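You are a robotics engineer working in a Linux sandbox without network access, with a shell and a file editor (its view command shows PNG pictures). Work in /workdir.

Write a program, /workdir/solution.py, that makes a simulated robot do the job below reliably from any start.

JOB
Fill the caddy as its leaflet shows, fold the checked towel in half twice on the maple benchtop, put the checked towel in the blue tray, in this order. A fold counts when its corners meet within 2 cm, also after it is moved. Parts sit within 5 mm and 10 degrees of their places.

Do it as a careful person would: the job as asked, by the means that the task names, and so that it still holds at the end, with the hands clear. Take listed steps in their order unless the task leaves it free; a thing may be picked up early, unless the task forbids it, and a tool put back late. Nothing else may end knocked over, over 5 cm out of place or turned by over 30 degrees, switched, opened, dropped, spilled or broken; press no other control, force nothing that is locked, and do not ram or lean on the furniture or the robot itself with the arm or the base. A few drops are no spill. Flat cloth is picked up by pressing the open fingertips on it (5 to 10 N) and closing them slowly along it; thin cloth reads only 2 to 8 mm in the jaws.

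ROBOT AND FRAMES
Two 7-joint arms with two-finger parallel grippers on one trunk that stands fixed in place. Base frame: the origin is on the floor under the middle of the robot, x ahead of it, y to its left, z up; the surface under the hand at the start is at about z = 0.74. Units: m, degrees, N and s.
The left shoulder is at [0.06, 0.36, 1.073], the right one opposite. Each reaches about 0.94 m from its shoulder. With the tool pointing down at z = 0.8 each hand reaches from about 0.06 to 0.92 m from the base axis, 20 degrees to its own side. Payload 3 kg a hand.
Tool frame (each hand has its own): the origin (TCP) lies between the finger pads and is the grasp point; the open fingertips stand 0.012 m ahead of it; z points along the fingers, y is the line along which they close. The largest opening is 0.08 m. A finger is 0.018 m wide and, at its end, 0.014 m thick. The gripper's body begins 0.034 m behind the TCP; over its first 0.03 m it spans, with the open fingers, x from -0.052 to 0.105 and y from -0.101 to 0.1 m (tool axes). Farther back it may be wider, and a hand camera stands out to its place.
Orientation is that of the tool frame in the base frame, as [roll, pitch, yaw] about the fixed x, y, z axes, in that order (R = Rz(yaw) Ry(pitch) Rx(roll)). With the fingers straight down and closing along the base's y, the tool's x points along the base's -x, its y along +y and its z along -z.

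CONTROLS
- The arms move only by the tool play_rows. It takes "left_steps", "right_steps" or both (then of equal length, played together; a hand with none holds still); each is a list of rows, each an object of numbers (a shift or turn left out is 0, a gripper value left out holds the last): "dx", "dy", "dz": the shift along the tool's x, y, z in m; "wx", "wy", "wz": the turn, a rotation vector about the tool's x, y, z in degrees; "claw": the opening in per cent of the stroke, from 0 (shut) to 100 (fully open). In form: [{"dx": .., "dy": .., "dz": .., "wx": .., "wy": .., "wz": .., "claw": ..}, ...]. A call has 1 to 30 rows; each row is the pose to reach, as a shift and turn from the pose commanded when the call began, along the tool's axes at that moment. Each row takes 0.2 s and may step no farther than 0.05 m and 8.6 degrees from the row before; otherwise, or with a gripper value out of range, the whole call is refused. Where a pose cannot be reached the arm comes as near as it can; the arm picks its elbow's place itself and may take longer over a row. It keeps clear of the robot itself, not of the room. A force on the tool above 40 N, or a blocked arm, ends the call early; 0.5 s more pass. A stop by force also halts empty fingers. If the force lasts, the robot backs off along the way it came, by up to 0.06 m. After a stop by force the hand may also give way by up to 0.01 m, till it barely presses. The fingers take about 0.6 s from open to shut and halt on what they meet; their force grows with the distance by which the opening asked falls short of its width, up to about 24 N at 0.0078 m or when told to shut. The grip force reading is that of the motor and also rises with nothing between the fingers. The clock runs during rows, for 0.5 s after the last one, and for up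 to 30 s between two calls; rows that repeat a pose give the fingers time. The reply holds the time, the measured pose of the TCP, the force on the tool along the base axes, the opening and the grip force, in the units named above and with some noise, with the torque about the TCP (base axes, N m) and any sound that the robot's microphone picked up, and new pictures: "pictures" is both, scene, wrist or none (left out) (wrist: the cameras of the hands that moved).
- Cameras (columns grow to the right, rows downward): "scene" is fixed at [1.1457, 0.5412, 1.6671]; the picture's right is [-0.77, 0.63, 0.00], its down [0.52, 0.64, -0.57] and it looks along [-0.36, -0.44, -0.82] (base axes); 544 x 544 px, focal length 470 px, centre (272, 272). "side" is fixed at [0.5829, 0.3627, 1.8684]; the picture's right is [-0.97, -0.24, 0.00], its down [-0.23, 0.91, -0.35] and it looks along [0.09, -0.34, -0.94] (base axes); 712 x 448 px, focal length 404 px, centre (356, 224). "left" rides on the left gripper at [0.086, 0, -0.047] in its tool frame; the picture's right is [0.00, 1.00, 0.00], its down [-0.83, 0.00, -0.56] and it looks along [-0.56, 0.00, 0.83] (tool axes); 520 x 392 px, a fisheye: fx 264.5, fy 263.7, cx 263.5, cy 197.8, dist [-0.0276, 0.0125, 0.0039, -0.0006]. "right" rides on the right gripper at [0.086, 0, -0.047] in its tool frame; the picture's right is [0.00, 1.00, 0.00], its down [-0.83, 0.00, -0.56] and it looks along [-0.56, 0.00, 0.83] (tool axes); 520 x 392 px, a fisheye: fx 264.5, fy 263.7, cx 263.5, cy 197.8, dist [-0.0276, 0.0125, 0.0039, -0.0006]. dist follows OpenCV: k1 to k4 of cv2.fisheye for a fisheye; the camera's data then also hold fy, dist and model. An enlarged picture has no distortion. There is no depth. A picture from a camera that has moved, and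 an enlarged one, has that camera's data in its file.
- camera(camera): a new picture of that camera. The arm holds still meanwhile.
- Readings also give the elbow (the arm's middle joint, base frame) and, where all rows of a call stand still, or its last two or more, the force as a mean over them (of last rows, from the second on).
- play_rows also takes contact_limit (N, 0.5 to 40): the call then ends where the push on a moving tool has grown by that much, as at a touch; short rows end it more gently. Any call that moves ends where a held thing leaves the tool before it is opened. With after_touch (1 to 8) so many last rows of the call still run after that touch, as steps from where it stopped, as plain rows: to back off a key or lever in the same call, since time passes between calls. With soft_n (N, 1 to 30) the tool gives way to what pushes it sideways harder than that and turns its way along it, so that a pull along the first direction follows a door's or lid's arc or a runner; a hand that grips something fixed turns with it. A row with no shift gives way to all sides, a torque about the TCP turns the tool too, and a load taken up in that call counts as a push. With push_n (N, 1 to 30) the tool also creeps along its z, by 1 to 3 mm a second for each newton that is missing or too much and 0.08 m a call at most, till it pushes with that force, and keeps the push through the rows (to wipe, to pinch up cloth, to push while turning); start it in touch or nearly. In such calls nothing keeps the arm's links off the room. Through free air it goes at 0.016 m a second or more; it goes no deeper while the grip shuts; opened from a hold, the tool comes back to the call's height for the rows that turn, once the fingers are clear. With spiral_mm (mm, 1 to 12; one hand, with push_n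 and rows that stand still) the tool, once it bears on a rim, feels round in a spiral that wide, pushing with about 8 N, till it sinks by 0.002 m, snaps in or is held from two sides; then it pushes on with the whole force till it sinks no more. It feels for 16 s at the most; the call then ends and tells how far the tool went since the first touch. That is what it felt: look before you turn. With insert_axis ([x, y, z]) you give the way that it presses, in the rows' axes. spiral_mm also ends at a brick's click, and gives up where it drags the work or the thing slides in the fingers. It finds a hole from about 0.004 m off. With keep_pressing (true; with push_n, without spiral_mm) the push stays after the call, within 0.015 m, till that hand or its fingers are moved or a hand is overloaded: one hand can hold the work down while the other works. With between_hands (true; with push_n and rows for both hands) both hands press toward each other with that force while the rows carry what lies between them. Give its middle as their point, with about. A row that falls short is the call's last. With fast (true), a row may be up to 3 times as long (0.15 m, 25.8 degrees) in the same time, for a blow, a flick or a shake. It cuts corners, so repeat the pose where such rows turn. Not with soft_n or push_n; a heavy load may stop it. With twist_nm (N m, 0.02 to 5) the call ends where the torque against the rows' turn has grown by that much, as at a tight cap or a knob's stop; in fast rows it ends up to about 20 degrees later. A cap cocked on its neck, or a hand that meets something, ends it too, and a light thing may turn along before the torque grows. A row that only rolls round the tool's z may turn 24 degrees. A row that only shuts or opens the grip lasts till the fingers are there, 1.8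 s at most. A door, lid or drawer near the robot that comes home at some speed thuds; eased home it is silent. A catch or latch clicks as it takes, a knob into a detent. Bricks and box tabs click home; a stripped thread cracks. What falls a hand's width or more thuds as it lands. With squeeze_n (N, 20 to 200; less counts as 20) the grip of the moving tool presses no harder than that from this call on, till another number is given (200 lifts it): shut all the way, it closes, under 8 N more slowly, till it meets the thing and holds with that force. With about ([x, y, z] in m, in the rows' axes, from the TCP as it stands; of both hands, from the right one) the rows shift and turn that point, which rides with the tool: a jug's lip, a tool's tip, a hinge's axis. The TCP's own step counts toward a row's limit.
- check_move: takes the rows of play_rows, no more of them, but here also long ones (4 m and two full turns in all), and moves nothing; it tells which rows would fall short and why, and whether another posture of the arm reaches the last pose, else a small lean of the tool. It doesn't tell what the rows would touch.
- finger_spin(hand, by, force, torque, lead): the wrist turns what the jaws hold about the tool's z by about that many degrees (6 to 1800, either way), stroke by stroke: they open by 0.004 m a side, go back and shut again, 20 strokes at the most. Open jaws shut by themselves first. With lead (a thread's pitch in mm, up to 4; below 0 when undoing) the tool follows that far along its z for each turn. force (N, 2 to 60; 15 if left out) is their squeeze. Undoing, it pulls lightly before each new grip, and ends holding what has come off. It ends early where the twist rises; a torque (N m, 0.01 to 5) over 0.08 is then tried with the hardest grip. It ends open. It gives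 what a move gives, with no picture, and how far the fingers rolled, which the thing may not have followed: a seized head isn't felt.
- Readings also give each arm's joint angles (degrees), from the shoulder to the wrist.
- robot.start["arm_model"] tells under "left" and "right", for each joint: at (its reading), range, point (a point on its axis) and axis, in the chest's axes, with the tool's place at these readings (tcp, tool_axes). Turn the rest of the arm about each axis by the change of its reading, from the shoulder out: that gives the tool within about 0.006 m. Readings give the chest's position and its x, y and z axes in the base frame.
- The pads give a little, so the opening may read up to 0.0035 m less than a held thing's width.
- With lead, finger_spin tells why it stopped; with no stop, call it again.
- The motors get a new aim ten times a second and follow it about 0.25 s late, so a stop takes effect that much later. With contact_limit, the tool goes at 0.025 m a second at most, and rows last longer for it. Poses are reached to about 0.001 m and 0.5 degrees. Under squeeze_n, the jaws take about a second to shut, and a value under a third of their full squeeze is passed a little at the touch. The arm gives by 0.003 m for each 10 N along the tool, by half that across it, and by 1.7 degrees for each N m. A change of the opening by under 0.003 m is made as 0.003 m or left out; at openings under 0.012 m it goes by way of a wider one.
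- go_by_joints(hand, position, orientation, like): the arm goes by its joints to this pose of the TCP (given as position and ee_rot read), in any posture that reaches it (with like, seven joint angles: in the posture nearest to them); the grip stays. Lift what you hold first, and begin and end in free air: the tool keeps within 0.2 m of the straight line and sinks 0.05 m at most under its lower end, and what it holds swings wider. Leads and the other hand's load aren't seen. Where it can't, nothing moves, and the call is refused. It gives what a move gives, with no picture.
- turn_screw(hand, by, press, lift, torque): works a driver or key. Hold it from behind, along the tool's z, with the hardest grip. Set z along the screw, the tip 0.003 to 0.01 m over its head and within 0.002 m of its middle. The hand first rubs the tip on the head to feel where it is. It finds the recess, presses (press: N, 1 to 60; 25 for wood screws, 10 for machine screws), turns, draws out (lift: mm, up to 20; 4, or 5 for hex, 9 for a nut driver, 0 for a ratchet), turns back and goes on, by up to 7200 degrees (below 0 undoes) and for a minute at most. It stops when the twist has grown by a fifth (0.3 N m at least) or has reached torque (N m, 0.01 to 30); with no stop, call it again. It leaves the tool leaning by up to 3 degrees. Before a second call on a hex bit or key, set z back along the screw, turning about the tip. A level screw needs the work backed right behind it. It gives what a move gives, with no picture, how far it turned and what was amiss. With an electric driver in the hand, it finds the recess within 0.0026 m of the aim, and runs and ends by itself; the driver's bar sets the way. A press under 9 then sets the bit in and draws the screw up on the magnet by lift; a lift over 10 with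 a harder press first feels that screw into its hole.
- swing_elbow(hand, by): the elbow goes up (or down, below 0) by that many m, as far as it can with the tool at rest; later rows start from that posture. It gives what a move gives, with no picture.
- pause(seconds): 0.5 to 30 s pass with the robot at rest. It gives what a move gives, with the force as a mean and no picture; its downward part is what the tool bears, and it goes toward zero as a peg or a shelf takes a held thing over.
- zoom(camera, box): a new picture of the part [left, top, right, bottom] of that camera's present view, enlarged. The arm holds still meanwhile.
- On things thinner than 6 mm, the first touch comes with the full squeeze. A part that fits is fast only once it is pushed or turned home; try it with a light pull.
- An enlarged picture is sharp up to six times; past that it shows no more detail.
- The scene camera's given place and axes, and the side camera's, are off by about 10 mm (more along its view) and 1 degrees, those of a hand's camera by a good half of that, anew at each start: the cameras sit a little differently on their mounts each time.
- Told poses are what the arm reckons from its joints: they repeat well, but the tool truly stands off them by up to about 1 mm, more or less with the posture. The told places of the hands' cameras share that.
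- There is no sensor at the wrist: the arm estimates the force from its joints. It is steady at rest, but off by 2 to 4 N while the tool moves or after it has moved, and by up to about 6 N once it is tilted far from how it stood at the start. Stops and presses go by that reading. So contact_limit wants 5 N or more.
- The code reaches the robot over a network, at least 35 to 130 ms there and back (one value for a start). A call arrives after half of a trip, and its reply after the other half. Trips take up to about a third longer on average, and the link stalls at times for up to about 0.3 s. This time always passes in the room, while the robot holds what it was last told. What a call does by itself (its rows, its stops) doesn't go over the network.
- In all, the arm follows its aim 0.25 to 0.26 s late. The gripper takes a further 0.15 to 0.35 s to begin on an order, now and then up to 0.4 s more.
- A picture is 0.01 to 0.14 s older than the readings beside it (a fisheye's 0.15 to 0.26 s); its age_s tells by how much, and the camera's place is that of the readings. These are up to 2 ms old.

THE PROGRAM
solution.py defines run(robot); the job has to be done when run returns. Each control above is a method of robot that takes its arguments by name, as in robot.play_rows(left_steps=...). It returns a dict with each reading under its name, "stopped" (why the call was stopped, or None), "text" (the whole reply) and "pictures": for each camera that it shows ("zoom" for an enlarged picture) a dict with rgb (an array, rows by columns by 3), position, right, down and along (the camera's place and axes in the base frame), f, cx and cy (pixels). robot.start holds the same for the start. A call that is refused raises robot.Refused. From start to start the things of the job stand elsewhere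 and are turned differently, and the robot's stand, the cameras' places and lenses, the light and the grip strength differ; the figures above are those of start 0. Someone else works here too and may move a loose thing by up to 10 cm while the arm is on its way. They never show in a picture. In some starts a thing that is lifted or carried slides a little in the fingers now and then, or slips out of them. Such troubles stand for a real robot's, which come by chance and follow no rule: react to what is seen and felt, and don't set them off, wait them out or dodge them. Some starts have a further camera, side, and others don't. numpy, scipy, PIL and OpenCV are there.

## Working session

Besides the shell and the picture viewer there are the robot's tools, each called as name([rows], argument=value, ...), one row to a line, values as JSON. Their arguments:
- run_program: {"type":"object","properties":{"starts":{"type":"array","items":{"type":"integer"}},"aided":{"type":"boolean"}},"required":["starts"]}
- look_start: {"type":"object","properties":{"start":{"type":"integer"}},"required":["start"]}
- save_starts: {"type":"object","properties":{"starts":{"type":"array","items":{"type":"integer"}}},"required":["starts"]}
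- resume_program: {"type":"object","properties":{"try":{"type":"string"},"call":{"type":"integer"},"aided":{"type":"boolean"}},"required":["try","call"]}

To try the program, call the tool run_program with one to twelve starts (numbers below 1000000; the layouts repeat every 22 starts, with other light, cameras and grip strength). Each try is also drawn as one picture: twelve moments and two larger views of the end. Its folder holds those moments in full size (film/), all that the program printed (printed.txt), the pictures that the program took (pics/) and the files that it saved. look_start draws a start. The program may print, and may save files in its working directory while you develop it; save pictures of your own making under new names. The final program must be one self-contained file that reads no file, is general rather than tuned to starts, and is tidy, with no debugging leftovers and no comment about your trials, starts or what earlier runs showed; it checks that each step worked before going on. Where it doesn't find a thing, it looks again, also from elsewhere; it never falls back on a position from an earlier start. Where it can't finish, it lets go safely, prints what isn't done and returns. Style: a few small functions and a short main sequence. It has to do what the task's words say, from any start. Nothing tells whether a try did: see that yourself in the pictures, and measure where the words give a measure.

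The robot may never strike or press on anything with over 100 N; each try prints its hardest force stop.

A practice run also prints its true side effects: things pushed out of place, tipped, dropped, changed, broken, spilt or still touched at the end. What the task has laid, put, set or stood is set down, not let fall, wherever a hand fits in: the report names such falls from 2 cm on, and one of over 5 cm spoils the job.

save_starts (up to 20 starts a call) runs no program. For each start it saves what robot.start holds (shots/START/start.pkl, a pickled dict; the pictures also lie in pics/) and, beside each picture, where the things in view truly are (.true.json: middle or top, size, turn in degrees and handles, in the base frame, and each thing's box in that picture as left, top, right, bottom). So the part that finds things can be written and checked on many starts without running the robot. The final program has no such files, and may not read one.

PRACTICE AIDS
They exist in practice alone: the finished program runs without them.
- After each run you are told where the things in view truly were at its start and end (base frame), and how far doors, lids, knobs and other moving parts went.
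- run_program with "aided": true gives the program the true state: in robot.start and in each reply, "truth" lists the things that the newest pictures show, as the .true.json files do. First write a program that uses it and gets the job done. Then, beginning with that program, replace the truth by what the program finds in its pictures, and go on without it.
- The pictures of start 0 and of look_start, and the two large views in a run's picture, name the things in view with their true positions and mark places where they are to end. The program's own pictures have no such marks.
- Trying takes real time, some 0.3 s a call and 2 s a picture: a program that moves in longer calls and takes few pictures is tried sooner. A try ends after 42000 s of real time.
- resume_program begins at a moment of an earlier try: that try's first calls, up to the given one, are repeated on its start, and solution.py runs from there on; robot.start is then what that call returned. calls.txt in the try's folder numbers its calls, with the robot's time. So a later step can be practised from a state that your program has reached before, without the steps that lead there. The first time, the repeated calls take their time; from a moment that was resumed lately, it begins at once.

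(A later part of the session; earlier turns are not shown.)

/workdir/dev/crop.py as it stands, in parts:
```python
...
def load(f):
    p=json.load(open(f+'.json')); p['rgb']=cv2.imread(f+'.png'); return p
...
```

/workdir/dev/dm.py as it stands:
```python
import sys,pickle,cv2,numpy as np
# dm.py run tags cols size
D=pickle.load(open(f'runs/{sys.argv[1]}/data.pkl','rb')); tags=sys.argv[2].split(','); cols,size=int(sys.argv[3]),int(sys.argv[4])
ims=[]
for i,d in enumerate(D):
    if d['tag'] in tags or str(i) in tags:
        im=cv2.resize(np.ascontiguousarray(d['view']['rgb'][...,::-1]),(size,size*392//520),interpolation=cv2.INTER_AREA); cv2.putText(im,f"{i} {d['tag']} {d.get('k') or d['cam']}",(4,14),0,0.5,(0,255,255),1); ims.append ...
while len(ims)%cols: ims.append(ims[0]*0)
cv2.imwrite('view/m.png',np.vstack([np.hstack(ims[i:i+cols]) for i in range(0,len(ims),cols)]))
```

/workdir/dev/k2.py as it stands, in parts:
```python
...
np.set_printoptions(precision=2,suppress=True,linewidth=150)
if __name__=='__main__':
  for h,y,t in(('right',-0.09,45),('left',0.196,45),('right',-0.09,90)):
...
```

View /workdir/view/m.png

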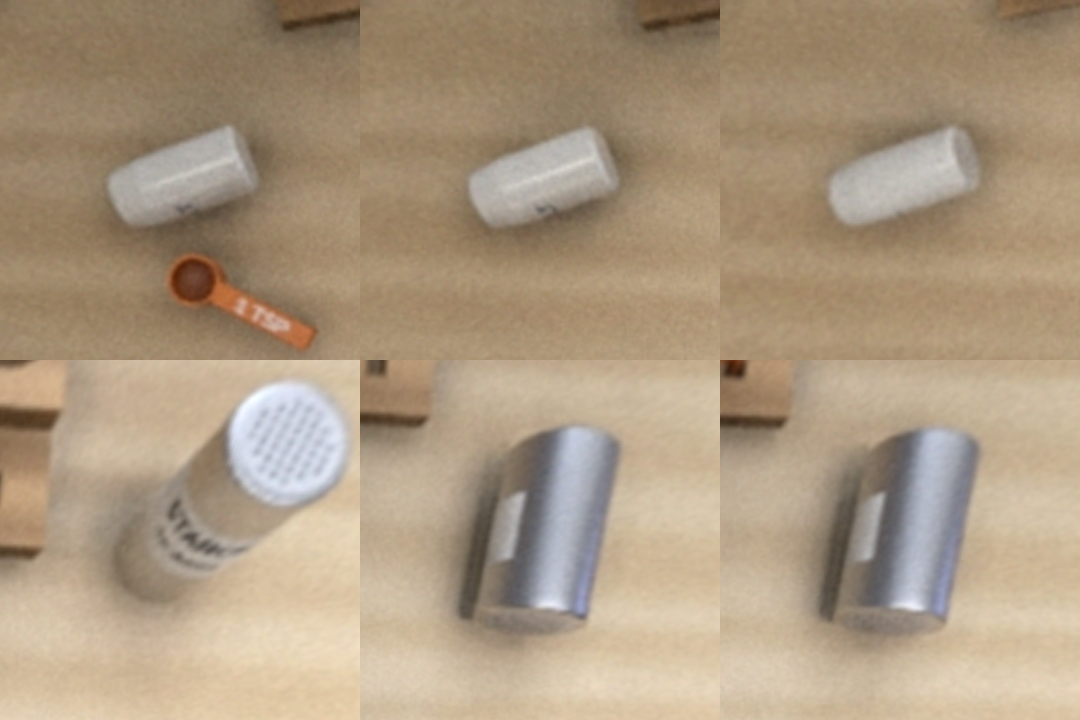

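```bash
cd /workdir
cat > dev/p0_head.py <<'EOF'
"""Fills the seasoning caddy, folds the checked towel in half twice and lays it in the blue tray."""
from collections import namedtuple
from itertools import product

import cv2
import numpy as np
from scipy.optimize import least_squares
from scipy.spatial.transform import Rotation

BENCH = 0.74
SIDE = {"left": 1, "right": -1}


class Mishap(Exception):
    """A step did not work."""


def expect(condition, complaint):
    if not condition:
        raise Mishap(complaint)


def turn(angle):
    c, s = np.cos(np.radians(angle)), np.sin(np.radians(angle))
    return np.array([[c, -s], [s, c]])


def wrap(angle, period=360):
    return (angle + period / 2) % period - period / 2


EOF
cat > dev/p2_see.py <<'EOF'
# The things' shapes, given in mm. A spot is x, y, height above the bench, heading, tilt and twist.

Shape = namedtuple("Shape", "lines solid colour symmetry")


def rectangle(length, width, z, x=0, y=0, corner=0):
    angles = np.radians(np.arange(5, 360, 10))
    around = np.c_[np.cos(angles), np.sin(angles)]
    xy = np.sign(around) * [length / 2 - corner, width / 2 - corner] + corner * around + [x, y]
    return np.c_[xy, np.full(len(xy), z)] / 1000


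def ring(diameter, z, x=0, y=0):
    return rectangle(diameter, diameter, z, x, y, diameter / 2)


def pot(sections, colour, symmetry=1):
    return Shape(sections[-1:], np.vstack(sections), colour, symmetry)


def scoop(length, bowl, height, colour):
    rim, handle = ring(bowl, height, (bowl - length) / 2), rectangle(length - bowl, 12, height, bowl / 2)
    return Shape([rim, handle], np.vstack([rim, rim * [1, 1, 0]]), colour, 360)


ANY = (-9, 9)
PALE = ((-0.1, 1), (-0.2, -0.08), (0.15, 0.3))
SHAPES = {
    "mustard pot": pot([ring(54, 0), ring(54, 56), ring(52.6, 75)], (ANY, (-0.15, 0.1), (-2, -0.27))),
    "cayenne tin": pot([rectangle(30, 43, 0), rectangle(30, 43, 78)], (ANY, (0.5, 2), (-0.2, 0.2)), 180),
    "cornstarch shaker": pot([ring(49, 0), ring(49, 85)], PALE),
    "salt shaker": pot([ring(34, 0), ring(34, 40), ring(29, 64)], PALE),
    "tablespoon": scoop(90, 37, 20, ((-3, -0.3), (-0.2, -0.05), (0.1, 0.3))),
    "teaspoon": scoop(79, 26, 16, (ANY, (0.3, 0.55), (-0.8, -0.2))),
    "caddy": Shape([rectangle(260, 76, 26, 0, 30), rectangle(260, 60, 12, 0, -38), ring(59, 26, -89.6, 30),
                    rectangle(36, 49.5, 26, -25.5, 30), ring(54.4, 26, 36.6, 30), ring(40.6, 26, 100.5, 30),
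                    ring(40.4, 12, -90.3, -40), rectangle(11, 18.5, 12, -21.1, -40), ring(31, 12, 36.3, -40),
                    rectangle(11, 18.5, 12, 100.2, -40)], None, (ANY, (0.06, 0.2), (-0.2, -0.05)), 360),
    "tray": Shape([rectangle(275, 235, 20, corner=17)], None, (ANY, (-2, -0.35), (0.5, 2)), 180),
}


def placed(points, spot):
    return Rotation.from_euler("ZYZ", spot[3:], degrees=True).apply(points) + spot[:3] + [0, 0, BENCH]


def along(loop, gap=0.003):
    """Evenly spaced points on a closed line, each with a neighbour a little further on."""
    loop = np.vstack([loop, loop[0]])
    run = np.r_[0, np.cumsum(np.linalg.norm(np.diff(loop, axis=0), axis=1))]
    at = np.arange(gap / 2, run[-1], gap)
    return np.stack([np.transpose([np.interp(at + ahead, run, c) for c in loop.T]) for ahead in (0, 0.0005)], 1)


def field(x0, x1, y0, y1, cell):
    return np.stack(np.meshgrid(np.arange(x0, x1, cell), np.arange(y0, y1, cell), indexing="ij"), -1)


def hull(points):
    return cv2.convexHull(points.astype(np.float32), returnPoints=False)[:, 0]


# Seeing


class View:
    """A hand camera's picture. Its colours are brightness, redness and blueness against the bench's wood."""

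    def __init__(self, picture, mount):
        self.picture, self.mount = picture, mount
        self.axes = np.array([picture[axis] for axis in ("right", "down", "along")])
        self.logs = cv2.GaussianBlur(np.log(picture["rgb"].astype(np.float32) + 10), (0, 0), 0.8)
        self.wood = 0
        bench = self.chart(field(0.55, 1.02, -0.68, 0.68, 0.006), 0).reshape(-1, 3)
        bench = bench[bench[:, 1] > bench[:, 2] + 0.12]
        self.wood = np.median(bench, 0)
        for reach in (0.15, 0.1, 0.06):
            self.wood = np.median(bench[np.linalg.norm((bench - self.wood)[:, 1:], axis=1) < reach], 0)

    def local(self, points):
        told = (points - self.picture["position"]) @ self.axes.T
        return (told - self.mount[:3]) @ Rotation.from_rotvec(self.mount[3:]).as_matrix()

    def pixels(self, points):
        lens, local = self.picture, self.local(points)
        across = np.linalg.norm(local[..., :2], axis=-1, keepdims=True) + 1e-9
        angle = np.minimum(np.arctan2(across, local[..., 2:]), 1.5)
        radius = angle * np.polyval(np.r_[lens["dist"][::-1], 1], angle ** 2)
        return local[..., :2] / across * radius * [lens["f"], lens["fy"]] + [lens["cx"], lens["cy"]]

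    def sample(self, pixels):
        logs = cv2.remap(self.logs, pixels.astype(np.float32), None, cv2.INTER_LINEAR, borderValue=[np.nan] * 3)
        logs[np.linalg.norm(pixels - [self.picture["cx"], self.picture["cy"]], axis=-1) > self.picture["f"]] = np.nan
        return logs

    def chart(self, grid, height):
        """The colours on a level plane at that height above the bench."""
        red, green, blue = np.moveaxis(self.sample(self.pixels(np.insert(grid, 2, BENCH + height, -1))), -1, 0)
        return np.stack([green, red - green, blue - green], -1) - self.wood


def likeness(chart, colour):
    return np.exp(-(((chart - np.clip(chart, *np.transpose(colour))) / [0.2, 0.06, 0.06]) ** 2).sum(-1))


def clues(chart, colour):
    """Where the chart has edges, by their doubled angle, and where it has the colour."""
    dx, dy = np.gradient(chart + chart[..., :1] * [0, 1, 1], axis=(0, 1))
    edge = ((dx + 1j * dy) ** 2).sum(-1)
    edge /= np.abs(edge) + 0.01
    layers = np.nan_to_num(np.dstack([edge.real, edge.imag, likeness(chart, colour)]))
    return cv2.GaussianBlur(layers.astype(np.float32), (0, 0), 0.8)


def stencil(lines, heading):
    """The clues that level lines, given in cells, leave at this heading."""
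    half = int(max(np.linalg.norm(line[..., :2], axis=-1).max() for line in lines)) + 2
    kernel = np.zeros((3, 2 * half + 1, 2 * half + 1), np.float32)
    for line in lines:
        points = line[..., :2] @ turn(heading).T
        cells = np.round(points[:, 0] + half).astype(np.int32)
        normals = -np.exp(2j * np.angle((points[:, 1] - points[:, 0]) @ [1, 1j]))
        kernel[:2, cells[:, 0], cells[:, 1]] = normals.real, normals.imag
        cv2.fillPoly(kernel[2], [cells[:, ::-1].copy()], 1)
    kernel[2] *= sum(map(len, lines)) / kernel[2].sum()
    return kernel


def level_lines(shape, stance):
    if not stance[1]:
        return [line + [0, 0, stance[0]] for line in shape.lines]
    solid = placed(shape.solid, np.r_[0, 0, 0, 0, stance[1:]])[:, :2]
    return [np.insert(solid[hull(solid)], 2, stance[0], 1)]


def search(shape, views, area, stance=(0, 0, 0)):
    """The spot in the area where the shape shows best in a stance of height, tilt and twist."""
    cell, stride = (0.004, 4) if shape.solid is None else (0.002, 8)
    grid, levels = field(*area, cell), {}
    for line in level_lines(shape, stance):
        levels.setdefault(line[0, 2], []).append(along(line, cell) / cell)
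    seen = {z: sum(clues(view.chart(grid, z), shape.colour) for view in views) for z in levels}
    best = -np.inf
    for heading in range(0, 360 if stance[1] else shape.symmetry, stride):
        score = sum(cv2.filter2D(seen[z][..., layer], -1, kernel, borderType=cv2.BORDER_CONSTANT)
                    for z in levels for layer, kernel in enumerate(stencil(levels[z], heading)))
        if score.max() > best:
            best, spot = score.max(), np.r_[grid.reshape(-1, 2)[score.argmax()], stance[0], heading, stance[1:]]
    return spot


def edges(shape, spot, view, reach):
    """Points of the shape's lines and outline, their normals in the picture, the edges seen by them, and their count."""
    loops = [] if spot[4] else list(shape.lines)
    if shape.solid is not None:
        local = view.local(placed(shape.solid, spot))
        loops.append(shape.solid[hull(local[:, :2] / local[:, 2:])])
    points = np.vstack([along(loop) for loop in loops])
    here, ahead = view.pixels(placed(points[:, 0], spot)), view.pixels(placed(points[:, 1], spot))
    normals = (ahead - here) @ turn(90)
    normals /= np.linalg.norm(normals, axis=1, keepdims=True) + 1e-9
    scale = view.picture["f"] / np.linalg.norm(placed(points[:, 0], spot).mean(0) - view.picture["position"])
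    shifts = np.linspace(-1, 1, 25)
    across = here[:, None] + (reach * scale + 1) * shifts[:, None] * normals[:, None]
    contrast = np.linalg.norm(view.sample(across + normals[:, None]) - view.sample(across - normals[:, None]), axis=-1)
    peaks = (contrast[:, 1:-1] > np.maximum(contrast[:, :-2], 0.09)) & (contrast[:, 1:-1] >= contrast[:, 2:])
    merit = np.where(peaks, np.sqrt(contrast[:, 1:-1]) * (1.3 - shifts[1:-1] ** 2), 0)
    found, seen = peaks.any(1), across[np.arange(len(across)), merit.argmax(1) + 1]
    return points[found, 0], normals[found] / scale, seen[found], np.isfinite(contrast[:, 12]).sum()


def misses(matches, spot, views):
    return np.concatenate([((view.pixels(placed(points, spot)) - seen) * normals).sum(1)
                           for (points, normals, seen, _), view in zip(matches, views)])


def fit(shape, spot, views, free_height=False, reaches=(0.005, 0.003, 0.002, 0.0015)):
    """The spot refined on the edges in the views, and how well edges and colour bear it out, from 0 to 1."""
    units = np.array([1, 1, free_height, 1000 * (shape.symmetry > 1 or spot[4] > 0), 0, 0])
    for reach in reaches:
        matches = [edges(shape, spot, view, reach) for view in views]
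        result = least_squares(lambda step: np.r_[0.3 * step, misses(matches, spot + step * units, views)],
                               np.zeros(6), loss="cauchy", f_scale=reach / 3, gtol=1e-12)
        spot = spot + result.x * units
    share = (np.abs(result.fun[6:]) < 0.001).sum() / max(sum(match[3] for match in matches), 30)
    line = along(level_lines(shape, spot[[2, 4, 5]])[-1])[:, 0]
    inside = (line.mean(0) + np.multiply.outer([0.3, 0.7], line - line.mean(0)))[..., :2] @ turn(spot[3]).T + spot[:2]
    tint = np.nan_to_num([likeness(view.chart(inside, line[0, 2]), shape.colour) for view in views]).mean()
    return spot, share, tint


def calibrate(shape, views, area):
    """Corrects the mount of the views' camera until they agree on one spot for the shape."""
    spots = [max((fit(shape, search(shape, [view], area, (height, 0, 0)), [view], True, (0.008, 0.005, 0.003, 0.002))
                  for height in (-0.01, 0.01)), key=lambda found: found[1])[0] for view in views]
    mount, units = views[0].mount, np.array([1, 1, 0, 1000, 0, 0])
    spot = spots[0] * [1, 1, 0, 1, 0, 0]
    for _ in range(3):
        turned = [np.r_[s[:3], spot[3] + wrap(s[3] - spot[3], shape.symmetry), 0, 0] for s in spots]
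        matches = [edges(shape, s, view, 0.002) for s, view in zip(turned, views)]

        def errors(values):
            mount[:] = values[:6]
            return np.r_[0.1 * values, misses(matches, spot + values[6:] * units, views)]

        result = least_squares(errors, np.r_[mount, np.zeros(6)], loss="soft_l1", f_scale=0.0005, gtol=1e-12)
        mount[:], spot = result.x[:6], spot + result.x[6:] * units
        spots = [spot] * len(views)
    return spot


EOF
cat > dev/t1.py <<'EOF'
import sys,glob,pickle,time
exec(open('/workdir/dev/p0_head.py').read()+open('/workdir/dev/p2_see.py').read())
np.set_printoptions(precision=1,suppress=True,linewidth=220)
NAMES={'mustard pot':'wholegrain mustard pot','cayenne tin':'cayenne tin','cornstarch shaker':'cornstarch shaker','salt shaker':'small salt shaker','tablespoon':'tablespoon scoop','teaspoon':'teaspoon scoop','caddy':'seasoning caddy','tray':'blue tray'}
SHORT=dict(zip('mustard tin starch salt tbsp tsp'.split(),NAMES))
RUNS=sorted(glob.glob('runs/04[12]_*/data.pkl'))
def data(f): return pickle.load(open(f,'rb'))
def true(d,k):
    t=d['truth'][NAMES[k]]; return np.r_[t['centre'][:2],t['foot_top_z'][0]-0.74,t['yaw']+90*(k=='tray'),0,0]
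def err(s,t,sym):
    e=s-t; return np.r_[e[:2]*1000,wrap(e[3],sym) if sym>1 else 0]
def crop(v,spot,z,r,n=200):
    g=field(-r,r-1e-9,-r,r-1e-9,2*r/n)[::-1,::-1]@turn(spot[3]+90).T+spot[:2]
    uv=v.pixels(np.insert(g,2,0.74+z,-1)).astype('f4')
    return cv2.remap(np.ascontiguousarray(v.picture['rgb'][...,::-1]),uv,None,cv2.INTER_CUBIC)
EOF
cat > dev/t2.py <<'EOF'
exec(open('dev/t1.py').read())
AREA=(0.5,1.03,-0.62,0.12); M={}
for f in RUNS:
    D=data(f); t0=time.time(); out=[]
    m=np.zeros(6); V=[View(d['view'],m) for d in D[6:10]]
    c=calibrate(SHAPES['caddy'],V,AREA); t1=time.time()-t0
    ml=np.zeros(6); L=[View(d['view'],ml) for d in D[0:3]]
    ct=calibrate(SHAPES['tray'],L,(0.5,1.05,0.1,0.7))
    M[f]=(m,ml)
    print(f[5:16],m*1000,ml*1000,'tray',err(ct,true(D[1],'tray'),180),round(t1),round(time.time()-t0))
    for k in list(SHAPES)[:7]:
        S=SHAPES[k]; s,q,tint=fit(S,search(S,V,AREA) if k!='caddy' else c,V); out.append(f"{k[:4]}{err(s,true(D[10],k),S.symmetry)}{q:.2f} {tint:.1f}")
    s,q,_=fit(SHAPES['caddy'],c,[View(D[4]['view'],ml)]); print('    ',' '.join(out),'left: caddy',err(s,c,360))
pickle.dump(M,open('dev/mounts.pkl','wb'))
EOF
time python dev/t2.py
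```

```text
041_start3/ [  1.    3.1 -14.5  13.8  -2.1  11. ] [ 5.6  4.9 -6.4 -7.8 -0.4  4.2] tray [ 0.7  0.1 -0.3] 7 9
     must[ 0.2 -0.7  0. ]0.59 1.0 caye[ 0.3 -0.5  2.6]0.63 0.9 corn[-0.7 -0.9  0. ]0.61 1.0 salt[0.2 0.  0. ]0.82 1.0 tabl[ 0.3 -0.3 -3.5]0.46 0.6 teas[ 0.7  1.1 -2.9]0.49 0.2 cadd[ 0.8 -1.1  0.1]0.68 1.0 left: caddy [ 0.8 -1.  -0.1]
041_start4/ [-4.7  5.2  2.4  1.2  7.5 -1.9] [-1.5  2.6  8.2 -7.  -2.6  1.2] tray [-0.1  0.2 -0.1] 7 9
     must[1.1 1.  0. ]0.66 0.9 caye[-1.4  1.2 -2.3]0.51 0.8 corn[ 1.  -0.5  0. ]0.60 1.0 salt[  64.6 -294.5    0. ]0.17 1.0 tabl[ 0.2  1.8 -2.6]0.49 0.5 teas[-1.7 -2.1 -0.6]0.55 0.1 cadd[ 0.5  1.  -0. ]0.68 0.9 left: caddy [ 1.5 -2.4 -0.1]
042_start10 [ 3.2  3.8 10.   2.2 -3.5 -1.4] [-1.3  3.  -0.1 -1.9  7.3  2.1] tray [ 0.3 -0.1 -0.6] 7 9
     must[0.1 0.5 0. ]0.59 1.0 caye[-0.6 -0.8 -1.2]0.76 1.0 corn[ 0.7 -0.6  0. ]0.58 1.0 salt[ 0.5 -0.   0. ]0.88 1.0 tabl[-0.1 -1.2 -2.1]0.49 0.6 teas[-0.5 -2.2 -1.7]0.51 0.2 cadd[-0.2 -0.8  0.4]0.70 0.9 left: caddy [ 1.1 -3.  -0.2]
042_start11 [-0.   2.2 -7.   4.  -4.6  3.9] [ 4.1  0.5  5.3 -8.2  4.5 17.9] tray [ 1.9  0.3 -1. ] 7 9
     must[0.5 0.5 0. ]0.57 1.0 caye[ 0.4  0.3 -0.4]0.69 1.0 corn[ 0.4 -0.9  0. ]0.60 1.0 salt[0.1 0.7 0. ]0.92 1.0 tabl[-0.6  1.7 -1.2]0.54 0.6 teas[ 0.9 -0.1 -1.6]0.44 0.3 cadd[1.3 0.2 0.3]0.60 1.0 left: caddy [ 0.7 -3.6 -0.6]
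042_start12 [-0.2  0.2 -8.9  3.1  0.6  1.8] [ -4.6  17.  -14.2  15.1   8.9 -28.9] tray [-3.   3.3  2.2] 7 9
     must[-0.8 -0.1  0. ]0.73 1.0 caye[-1.8  0.2  1.3]0.64 0.7 corn[-0.8 -0.8  0. ]0.52 1.0 salt[-0.8  0.1  0. ]0.82 1.0 tabl[-1.  -0.2  1.7]0.56 0.7 teas[-1.4 -0.3  2.1]0.40 0.2 cadd[-0.3  0.2 -0.2]0.66 0.9 left: caddy [3.1 4.4 0.1]
042_start13 [  1.1   6.2   0.5  -5.2  -7.6 -11.3] [-0.6 -0.8 -1.2  6.4  1.1  8.2] tray [ 1.2  1.1 -0.8] 7 9
     must[-0.6 -0.9  0. ]0.67 0.7 caye[0.8 0.6 1.9]0.63 0.8 corn[ 0.3 -1.6  0. ]0.56 1.0 salt[0.4 0.5 0. ]0.75 1.0 tabl[-0.9 -1.3 -3. ]0.51 0.5 teas[-1.  -0.9 -1.5]0.50 0.1 cadd[-0.1  0.  -0.2]0.70 1.0 left: caddy [ 1.6 -3.6 -0.4]
042_start15 [  0.8   0.4  -1.4  -4.8   1.  -13.8] [-3.2 -1.  -3.8  0.2 18.2  1.6] tray [ 1.1  0.3 -0. ] 7 8
     must[ 0.2 -0.4  0. ]0.62 0.9 caye[-0.1 -0.1 -0.4]0.62 0.8 corn[ 0.1 -1.9  0. ]0.77 0.8 salt[-0.4  0.1  0. ]0.85 1.0 tabl[-0.1  0.8 -1.7]0.46 0.6 teas[  35.7 -235.8   35.4]0.46 0.0 cadd[0.7 0.1 0.5]0.68 1.0 left: caddy [ 2.2 -0.1 -0. ]
042_start17 [ 0.7  1.1  6.2 -9.4  3.7  8. ] [ -4.8   0.5  -9.   -1.   15.3 -14.4] tray [-0.7  3.4  0.9] 7 8
     must[-0.2  0.8  0. ]0.67 0.8 caye[-0.3  1.8 -0.6]0.78 0.8 corn[-0.9 -0.3  0. ]0.79 0.8 salt[0.2 1.2 0. ]0.82 1.0 tabl[-0.2  1.3 -2.6]0.52 0.6 teas[-0.3  0.8 -0.7]0.59 0.1 cadd[-0.1  1.3 -0.6]0.70 0.9 left: caddy [5.7 1.2 1.2]
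042_start19 [ 5.  -0.2  6.3 -2.8  5.6 -0.7] [  7.6   5.  -10.1  -2.2   8.4   4.9] tray [-0.1  0.3 -0.3] 7 8
     must[-0.4  1.   0. ]0.62 0.9 caye[ 0.3 -0.  -0.2]0.57 0.8 corn[-0.5 -0.9  0. ]0.68 0.8 salt[0.6 0.3 0. ]0.80 1.0 tabl[ 0.8  2.6 -1.1]0.48 0.5 teas[-0.9 -1.  -1.5]0.50 0.1 cadd[-0.3  0.3 -0.5]0.67 1.0 left: caddy [ 1.8 -2.4  0. ]
042_start7/ [  0.5   4.6 -15.9   4.   10.4  10.3] [ -0.9  -1.5 -15.9  -6.9   1.2  -3.1] tray [-0.1  0.2 -0.1] 7 9
     must[-0.4  0.1  0. ]0.63 1.0 caye[ 0.8 -0.2  0.5]0.73 1.0 corn[ 0.2 -1.5  0. ]0.60 1.0 salt[1.6 0.8 0. ]0.71 1.0 tabl[ 1.3 -0.5 -1. ]0.49 0.4 teas[ 0.4 -0.9  3.9]0.42 0.1 cadd[ 0.3 -1.1  0.1]0.58 1.0 left: caddy [-0.  -2.9  0.1]<string>:141: RuntimeWarning: invalid value encountered in divide

real	1m54.671s
user	1m59.332s
sys	0m0.457s
```

```bash
cd /workdir; cat > dev/t3.py <<'EOF'
exec(open('dev/t1.py').read())
M=pickle.load(open('dev/mounts.pkl','rb'))
rows=[]
for f in RUNS[2:10:2]:
    D=data(f); row=[]
    for k,z in (('tbsp',.02),('tsp',.016)):
        for tag in ('hover','close'):
            d=[d for d in D if d['tag']==tag and d['k']==k][-1]
            t=true(d,SHORT[k]); t[3]-=90
            im=crop(View(d['view'],M[f][0]),t+[0,0,0,0,0,0],z,0.055,330)
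            for line in SHAPES[SHORT[k]].lines:
                p=(-(line[:,:2]@turn(-90).T)[:,::-1]*3000*[-1,-1]+165)
                cv2.polylines(im,[np.int32(np.c_[165+line[:,0]*3000*-1,165+line[:,1]*3000]*16)],True,(0,255,0),1,cv2.LINE_AA,4) if 0 else 0
            row.append(im)
    rows.append(np.hstack(row))
cv2.imwrite('view/m.png',np.vstack(rows))
EOF
python dev/t3.py
```

```text
(no output)
```

View /workdir/view/m.png

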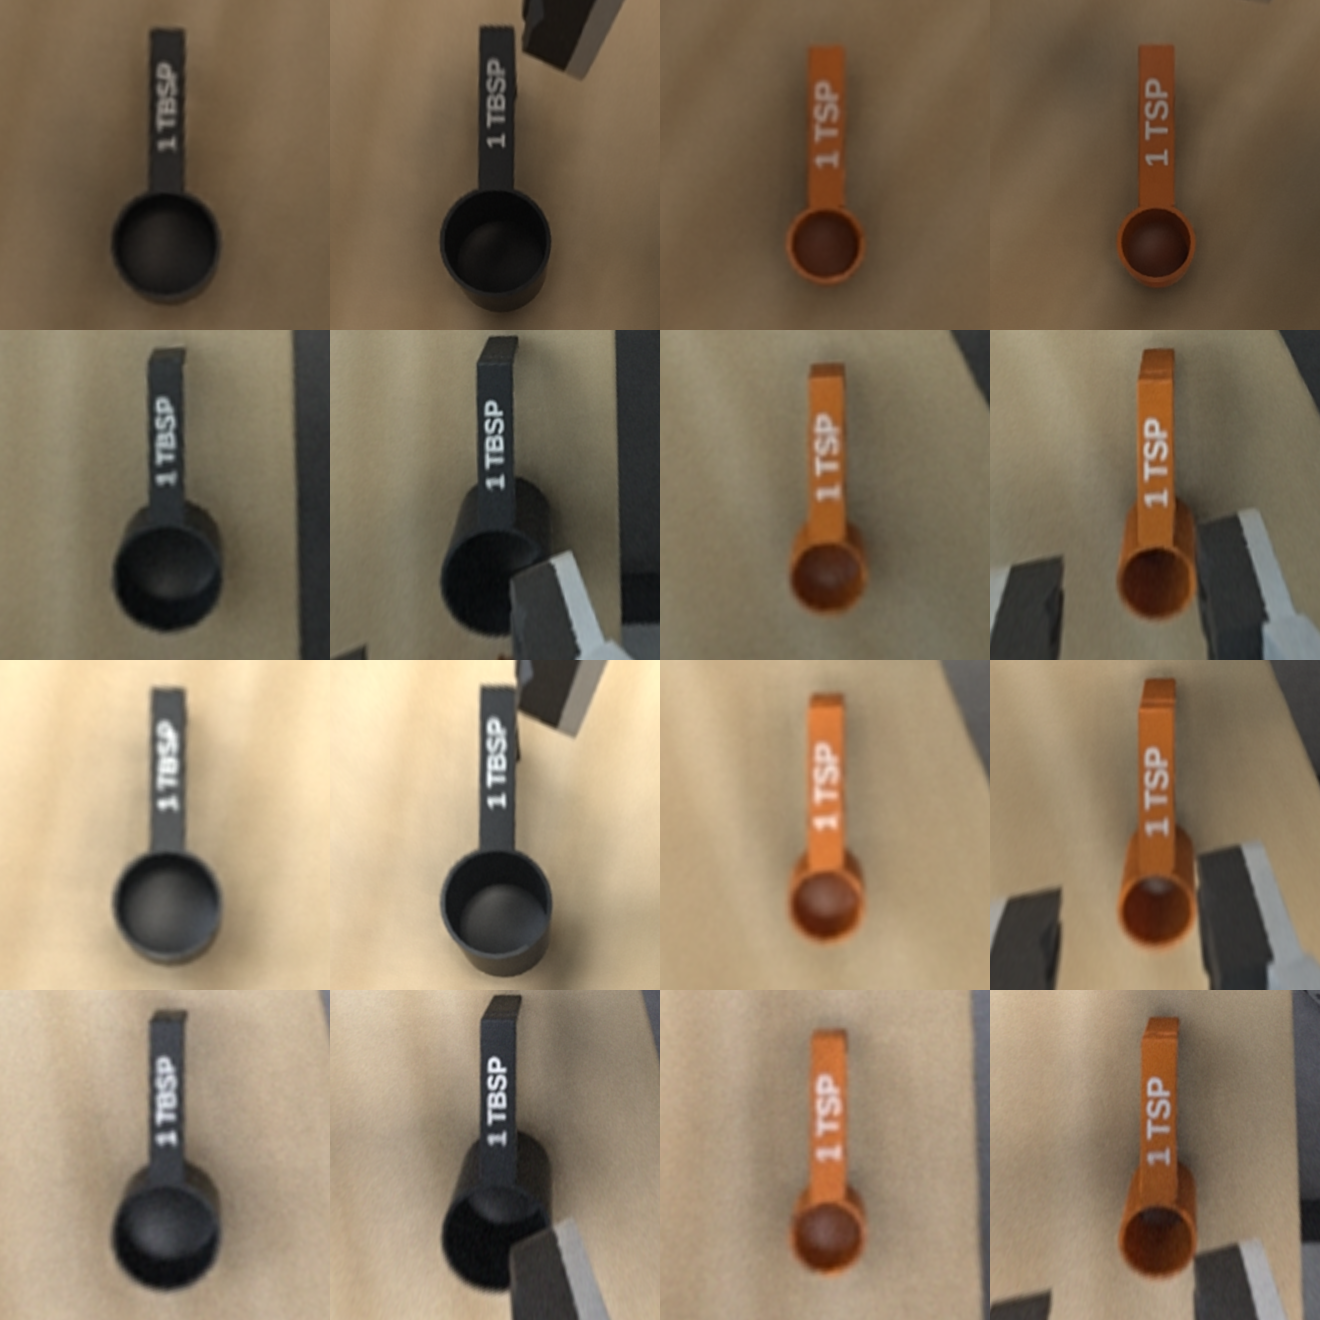

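```bash
cd /workdir; python - <<'EOF'
s=open('dev/p2_see.py').read()
a=s.index('def search('); b=s.index('def edges(')
s=s[:a]+'''def search(shape, views, area, stance, count):
    """The spots in the area where the shape shows best, in a stance of height, tilt and twist."""
    cell, stride = (0.004, 4) if shape.solid is None else (0.002, 8)
    grid, levels, headings = field(*area, cell), {}, range(0, 360 if stance[1] else shape.symmetry, stride)
    for line in level_lines(shape, stance):
        levels.setdefault(line[0, 2], []).append(along(line, cell) / cell)
    seen = {z: sum(clues(view.chart(grid, z), shape.colour) for view in views) for z in levels}
    scores = np.array([sum(cv2.filter2D(seen[z][..., layer], -1, kernel, borderType=cv2.BORDER_CONSTANT)
                           for z in levels for layer, kernel in enumerate(stencil(levels[z], heading)))
                       for heading in headings])
    for _ in range(count):
        best, row, column = np.unravel_index(scores.argmax(), scores.shape)
        yield np.r_[grid[row, column], stance[0], headings[best], stance[1:]]
        scores[:, np.linalg.norm(grid - grid[row, column], axis=-1) < 0.015] = -np.inf


'''+s[b:]
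s=s.replace("cv2.convexHull(points.astype(np.float32), returnPoints=False)","cv2.convexHull(points.astype(np.float32), clockwise=True, returnPoints=False)")
s=s.replace('''    contrast = np.linalg.norm(view.sample(across + normals[:, None]) - view.sample(across - normals[:, None]), axis=-1)
''','''    outward = view.sample(across + normals[:, None]) - view.sample(across - normals[:, None])
    contrast = np.linalg.norm(np.maximum(outward, 0) if shape.colour[0][1] < 0 else outward, axis=-1)
''')
s=s.replace("normals = (ahead - here) @ turn(90)","normals = (ahead - here) @ turn(-90)")
s=s.replace('(ANY, (0.3, 0.55), (-0.8, -0.2))','((-3, -0.05), (0.3, 1.2), (-2, -0.2))').replace('(ANY, (-2, -0.35), (0.5, 2))','((-3, -0.05), (-2, -0.35), (0.5, 2))')
a=s.index('    line = along(level_lines(shape, spot'); b=s.index('def calibrate(')
s=s[:a]+'''    line = along(level_lines(shape, spot[[2, 4, 5]])[-1])[:, 0]
    inside = (line.mean(0) + np.multiply.outer([0.4, 0.8], line - line.mean(0)))[..., :2] @ turn(spot[3]).T + spot[:2]
    tint = np.nan_to_num([likeness(view.chart(inside, line[0, 2]), shape.colour) for view in views]).mean()
    return Find(spot, share * min(2 * tint, 1))


def find(shape, views, area, stances=((0, 0, 0),), **options):
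    return max((fit(shape, spot, views, **options) for stance in stances for spot in search(shape, views, area, stance, 3)),
               key=lambda found: found.quality)


'''+s[b:]
s=s.replace('''    spots = [max((fit(shape, search(shape, [view], area, (height, 0, 0)), [view], True, (0.008, 0.005, 0.003, 0.002))
                  for height in (-0.01, 0.01)), key=lambda found: found[1])[0] for view in views]
''','''    stances, reaches = [(-0.01, 0, 0), (0.01, 0, 0)], (0.008, 0.005, 0.003, 0.002)
    spots = [find(shape, [view], area, stances, free_height=True, reaches=reaches).spot for view in views]
''')
s=s.replace('''Shape = namedtuple("Shape", "lines solid colour symmetry")
''','''Shape = namedtuple("Shape", "lines solid colour symmetry")
Find = namedtuple("Find", "spot quality")
''')
s=s.replace("edge /= np.abs(edge) + 0.01\n    layers = np.nan_to_num(np.dstack([edge.real, edge.imag, likeness(chart, colour)]))","layers = np.nan_to_num(np.dstack([np.dstack([edge.real, edge.imag]) / (np.abs(edge)[..., None] + 0.01), likeness(chart, colour)]))")
open('dev/p2_see.py','w').write(s)
EOF
cat > dev/t2.py <<'EOF'
exec(open('dev/t1.py').read())
AREA=(0.5,1.03,-0.62,0.12); M={}
for f in RUNS:
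    D=data(f); t0=time.time(); out=[]
    m=np.zeros(6); V=[View(d['view'],m) for d in D[6:10]]
    c=calibrate(SHAPES['caddy'],V,AREA); t1=time.time()-t0
    ml=np.zeros(6); L=[View(d['view'],ml) for d in D[0:3]]
    ct=calibrate(SHAPES['tray'],L,(0.5,1.05,0.1,0.7))
    M[f]=(m,ml)
    print(f[5:16],ml*1000,'tray',err(ct,true(D[1],'tray'),180),[round(fit(SHAPES['tray'],ct,[v])[1],2) for v in L],round(t1),round(time.time()-t0),end=' ')
    for k in list(SHAPES)[:6]:
        S=SHAPES[k]; s,q=find(S,V,AREA); out.append(f"{k[:4]}{err(s,true(D[10],k),S.symmetry)}{q:.2f}")
    s,q=fit(SHAPES['caddy'],c,[View(D[4]['view'],ml)]); print('left: caddy',err(s,c,360),round(time.time()-t0)); print('    ',' '.join(out))
pickle.dump(M,open('dev/mounts.pkl','wb'))
EOF
time python dev/t2.py 2>&1 | sed 's/np.float64//g'
```

```text
041_start3/ [ 5.5  4.9 -6.4 -7.7 -0.1  4. ] tray [ 0.7  0.1 -0.2] [(0.91), (0.95), (0.93)] 8 10 left: caddy [ 1.  -1.  -0.1] 14
     must[ 0.3 -0.8  0. ]0.58 caye[ 0.2 -0.6  2.4]0.62 corn[-0.7 -0.9  0. ]0.60 salt[0.2 0.  0. ]0.82 tabl[ 1.4 -0.6 -0.8]0.45 teas[ 2.9 -1.3  1.9]0.15
041_start4/ [-1.3  2.6  8.1 -6.9 -3.1  1. ] tray [-0.1  0.2 -0.1] [(0.92), (0.69), (0.82)] 8 10 left: caddy [ 1.5 -2.5 -0.2] 14
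     must[1.  0.9 0. ]0.68 caye[-1.5  1.3 -1.5]0.53 corn[ 0.9 -0.5  0. ]0.61 salt[  65.3 -310.     0. ]0.25 tabl[ 1.6 -0.7 -1.1]0.43 teas[-1.1 -2.2 -0.3]0.08
042_start10 [-1.3  3.  -0.1 -1.9  7.4  2.1] tray [ 0.4 -0.1 -0.6] [(0.96), (0.78), (0.94)] 9 11 left: caddy [ 1.1 -3.  -0.2] 15
     must[0.1 0.5 0. ]0.58 caye[-0.6 -0.8 -1.3]0.76 corn[ 0.7 -0.6  0. ]0.58 salt[ 0.5 -0.   0. ]0.89 tabl[ 0.5 -1.2 -1.5]0.45 teas[  4.4 -10.6   0.8]0.18
042_start11 [  3.2  -0.7   5.  -10.8   5.5  25.5] tray [ 2.4  0.2 -1.4] [(0.9), (0.94), (0.93)] 9 11 left: caddy [-0.1 -4.8 -1. ] 15
     must[0.5 0.4 0. ]0.57 caye[ 0.3  0.3 -0.4]0.69 corn[ 0.4 -0.9  0. ]0.60 salt[0.1 0.6 0. ]0.92 tabl[-0.3  1.7 -0.9]0.48 teas[ 2.6 -0.4  0.3]0.21
042_start12 [ -2.8   6.8 -17.7  -6.9  -2.1  13.6] tray [ 0.8  1.1 -0.2] [(0.88), (0.89), (0.88)] 8 11 left: caddy [ 0.  -3.3 -0.8] 14
     must[-0.7 -0.1  0. ]0.72 caye[-1.8  0.2  1.2]0.65 corn[-0.7 -0.8  0. ]0.51 salt[-0.9  0.1  0. ]0.82 tabl[-1.2 -0.3  1.2]0.56 teas[ 34.5  18.9 104.2]0.17
042_start13 [-0.7 -0.7 -1.2  6.4  1.5  7.2] tray [ 1.1  1.1 -0.7] [(0.98), (0.48), (0.96)] 8 10 left: caddy [ 1.9 -3.3 -0.3] 14
     must[-0.5 -0.9  0. ]0.68 caye[0.8 0.6 1.9]0.62 corn[ 0.3 -1.7  0. ]0.56 salt[0.4 0.4 0. ]0.75 tabl[ 0.  -1.1 -2.3]0.40 teas[  3.8 -11.3   3.4]0.16
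042_start15 [-2.7 -1.4 -4.  -0.7 17.1  3. ] tray [ 1.3  0.1 -0.1] [(0.92), (0.98), (0.97)] 8 10 left: caddy [ 2.1 -0.6 -0.1] 14
     must[ 0.2 -0.5  0. ]0.60 caye[-0.1 -0.  -0.5]0.62 corn[ 0.1 -1.8  0. ]0.77 salt[-0.5  0.1  0. ]0.85 tabl[ 0.4 -0.5 -1.8]0.46 teas[117.1  20.3 108.4]0.17
042_start17 [ -4.8   0.5  -9.   -1.1  15.  -14.1] tray [-0.6  3.4  0.9] [(0.95), (0.97), (0.97)] 8 10 left: caddy [5.6 1.2 1.2] 14
     must[-0.2  0.8  0. ]0.66 caye[-0.2  1.8 -0.5]0.77 corn[-0.9 -0.3  0. ]0.79 salt[0.2 1.2 0. ]0.83 tabl[ 0.5  1.6 -1.4]0.46 teas[-0.1  0.3 -1.1]0.09
042_start19 [  7.6   5.  -10.1  -2.2   8.3   4.9] tray [-0.1  0.3 -0.3] [(0.97), (0.81), (0.99)] 8 10 left: caddy [ 1.8 -2.4  0. ] 13
     must[-0.3  1.   0. ]0.63 caye[ 0.4 -0.2 -0.4]0.59 corn[-0.5 -1.   0. ]0.68 salt[0.6 0.3 0. ]0.81 tabl[ 1.4  0.4 -1.8]0.42 teas[ 2.  -1.4  2.5]0.13
042_start7/ [ -0.9  -1.4 -15.9  -6.4   1.3  -3. ] tray [-0.1  0.2 -0.1] [(0.95), (0.95), (0.96)] 8 10 left: caddy [ 0. -3.  0.] 13
     must[-0.4  0.1  0. ]0.62 caye[ 0.8 -0.2  0.5]0.75 corn[ 0.2 -1.4  0. ]0.58 salt[1.5 0.8 0. ]0.68 tabl[ 0.9 -0.5 -1.6]0.46 teas[ 0.2 -0.8  4.2]0.09
real	2m21.600s
user	2m23.890s
sys	0m0.281s
```

```bash
cd /workdir; cat > dev/t3.py <<'EOF'
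exec(open('dev/t1.py').read())
M=pickle.load(open('dev/mounts.pkl','rb'))
def overlay(v,S,s,n=160,r=0.06,reach=0.002):
    c=v.pixels(placed(np.array([0,0,0.02]),s)); k=v.picture['f']/np.linalg.norm(placed(np.zeros(3),s)-v.picture['position'])*r; z=n/2/k
    im=cv2.warpAffine(np.ascontiguousarray(v.picture['rgb'][...,::-1]),np.array([[z,0,n/2-z*c[0]],[0,z,n/2-z*c[1]]]),(n,n),flags=cv2.INTER_CUBIC)
    p,nr,seen,_=edges(S,s,v,reach)
    for a,b in zip(v.pixels(placed(p,s)),seen):
        cv2.circle(im,tuple(np.int32((b-c)*z+n/2)),1,(255,0,0),-1); cv2.circle(im,tuple(np.int32((a-c)*z+n/2)),0,(0,255,0),-1)
    return im
if __name__=='__main__':
  rows=[]
  np.set_printoptions(precision=2)
  for i,k in ((1,'salt shaker'),(2,'teaspoon'),(4,'teaspoon'),(6,'teaspoon')):
    f=RUNS[i]; D=data(f); V=[View(d['view'],M[f][0]) for d in D[6:10]]; t=true(D[10],k); S=SHAPES[k]
    rows.append(np.hstack([overlay(v,S,t,300) for v in V])); print(fit(S,t,V).quality,*[v.chart(placed(np.array([[[0.033,0,0]]])*(k=='teaspoon'),t)[...,:2] if 0 else placed(np.array([[0.033,0,0]])*(k=='teaspoon'),t)[None,:,:2],S.lines[0][0,2])[0,0] for v in V])
  cv2.imwrite('view/m.png',np.vstack(rows))
EOF
python dev/t3.py
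```

```text
0.5802469135802469 [nan nan nan] [ 0.26 -0.13  0.19] [ 0.38 -0.12  0.18] [-0.86 -0.13  0.22]
0.1412116936240263 [nan nan nan] [-0.27  0.44 -0.51] [-0.17  0.42 -0.38] [-0.29  0.4  -0.34]
0.14513848115571354 [-0.56  0.42 -0.49] [-0.3   0.45 -0.64] [-0.11  0.44 -0.55] [-0.38  0.42 -0.49]
0.07119454562014982 [nan nan nan] [-0.28  0.41 -0.45] [-0.23  0.4  -0.4 ] [-0.27  0.39 -0.41]
```

View /workdir/view/m.png

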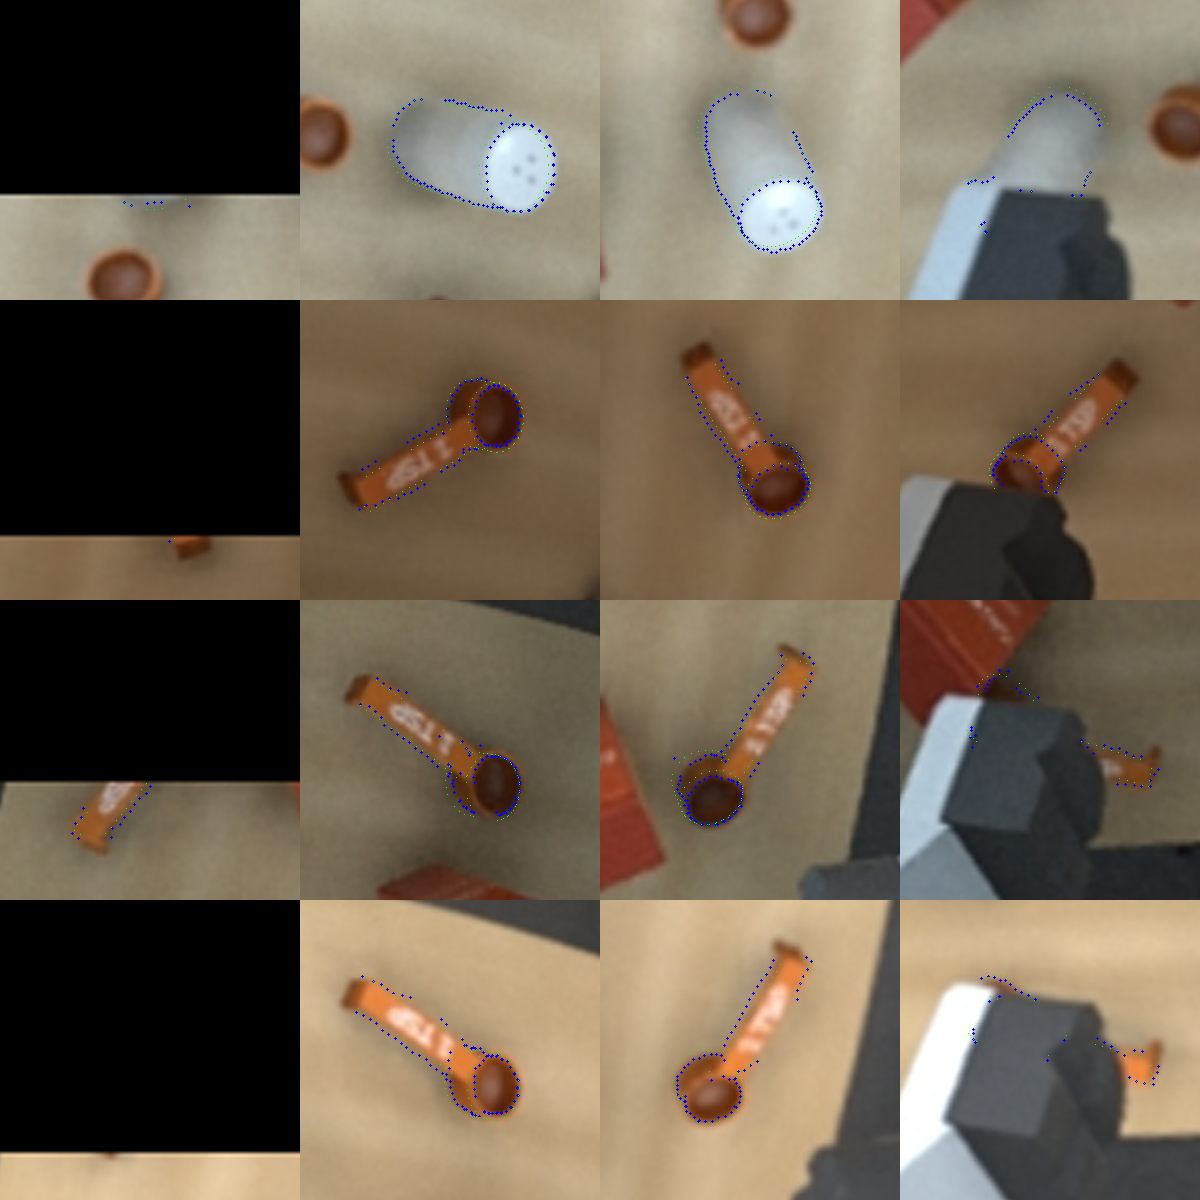

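```bash
cd /workdir; python dev/dm.py 042_start10 6,7,8,9,11,13,33,34,35 3 420
```

```text
(no output)
```

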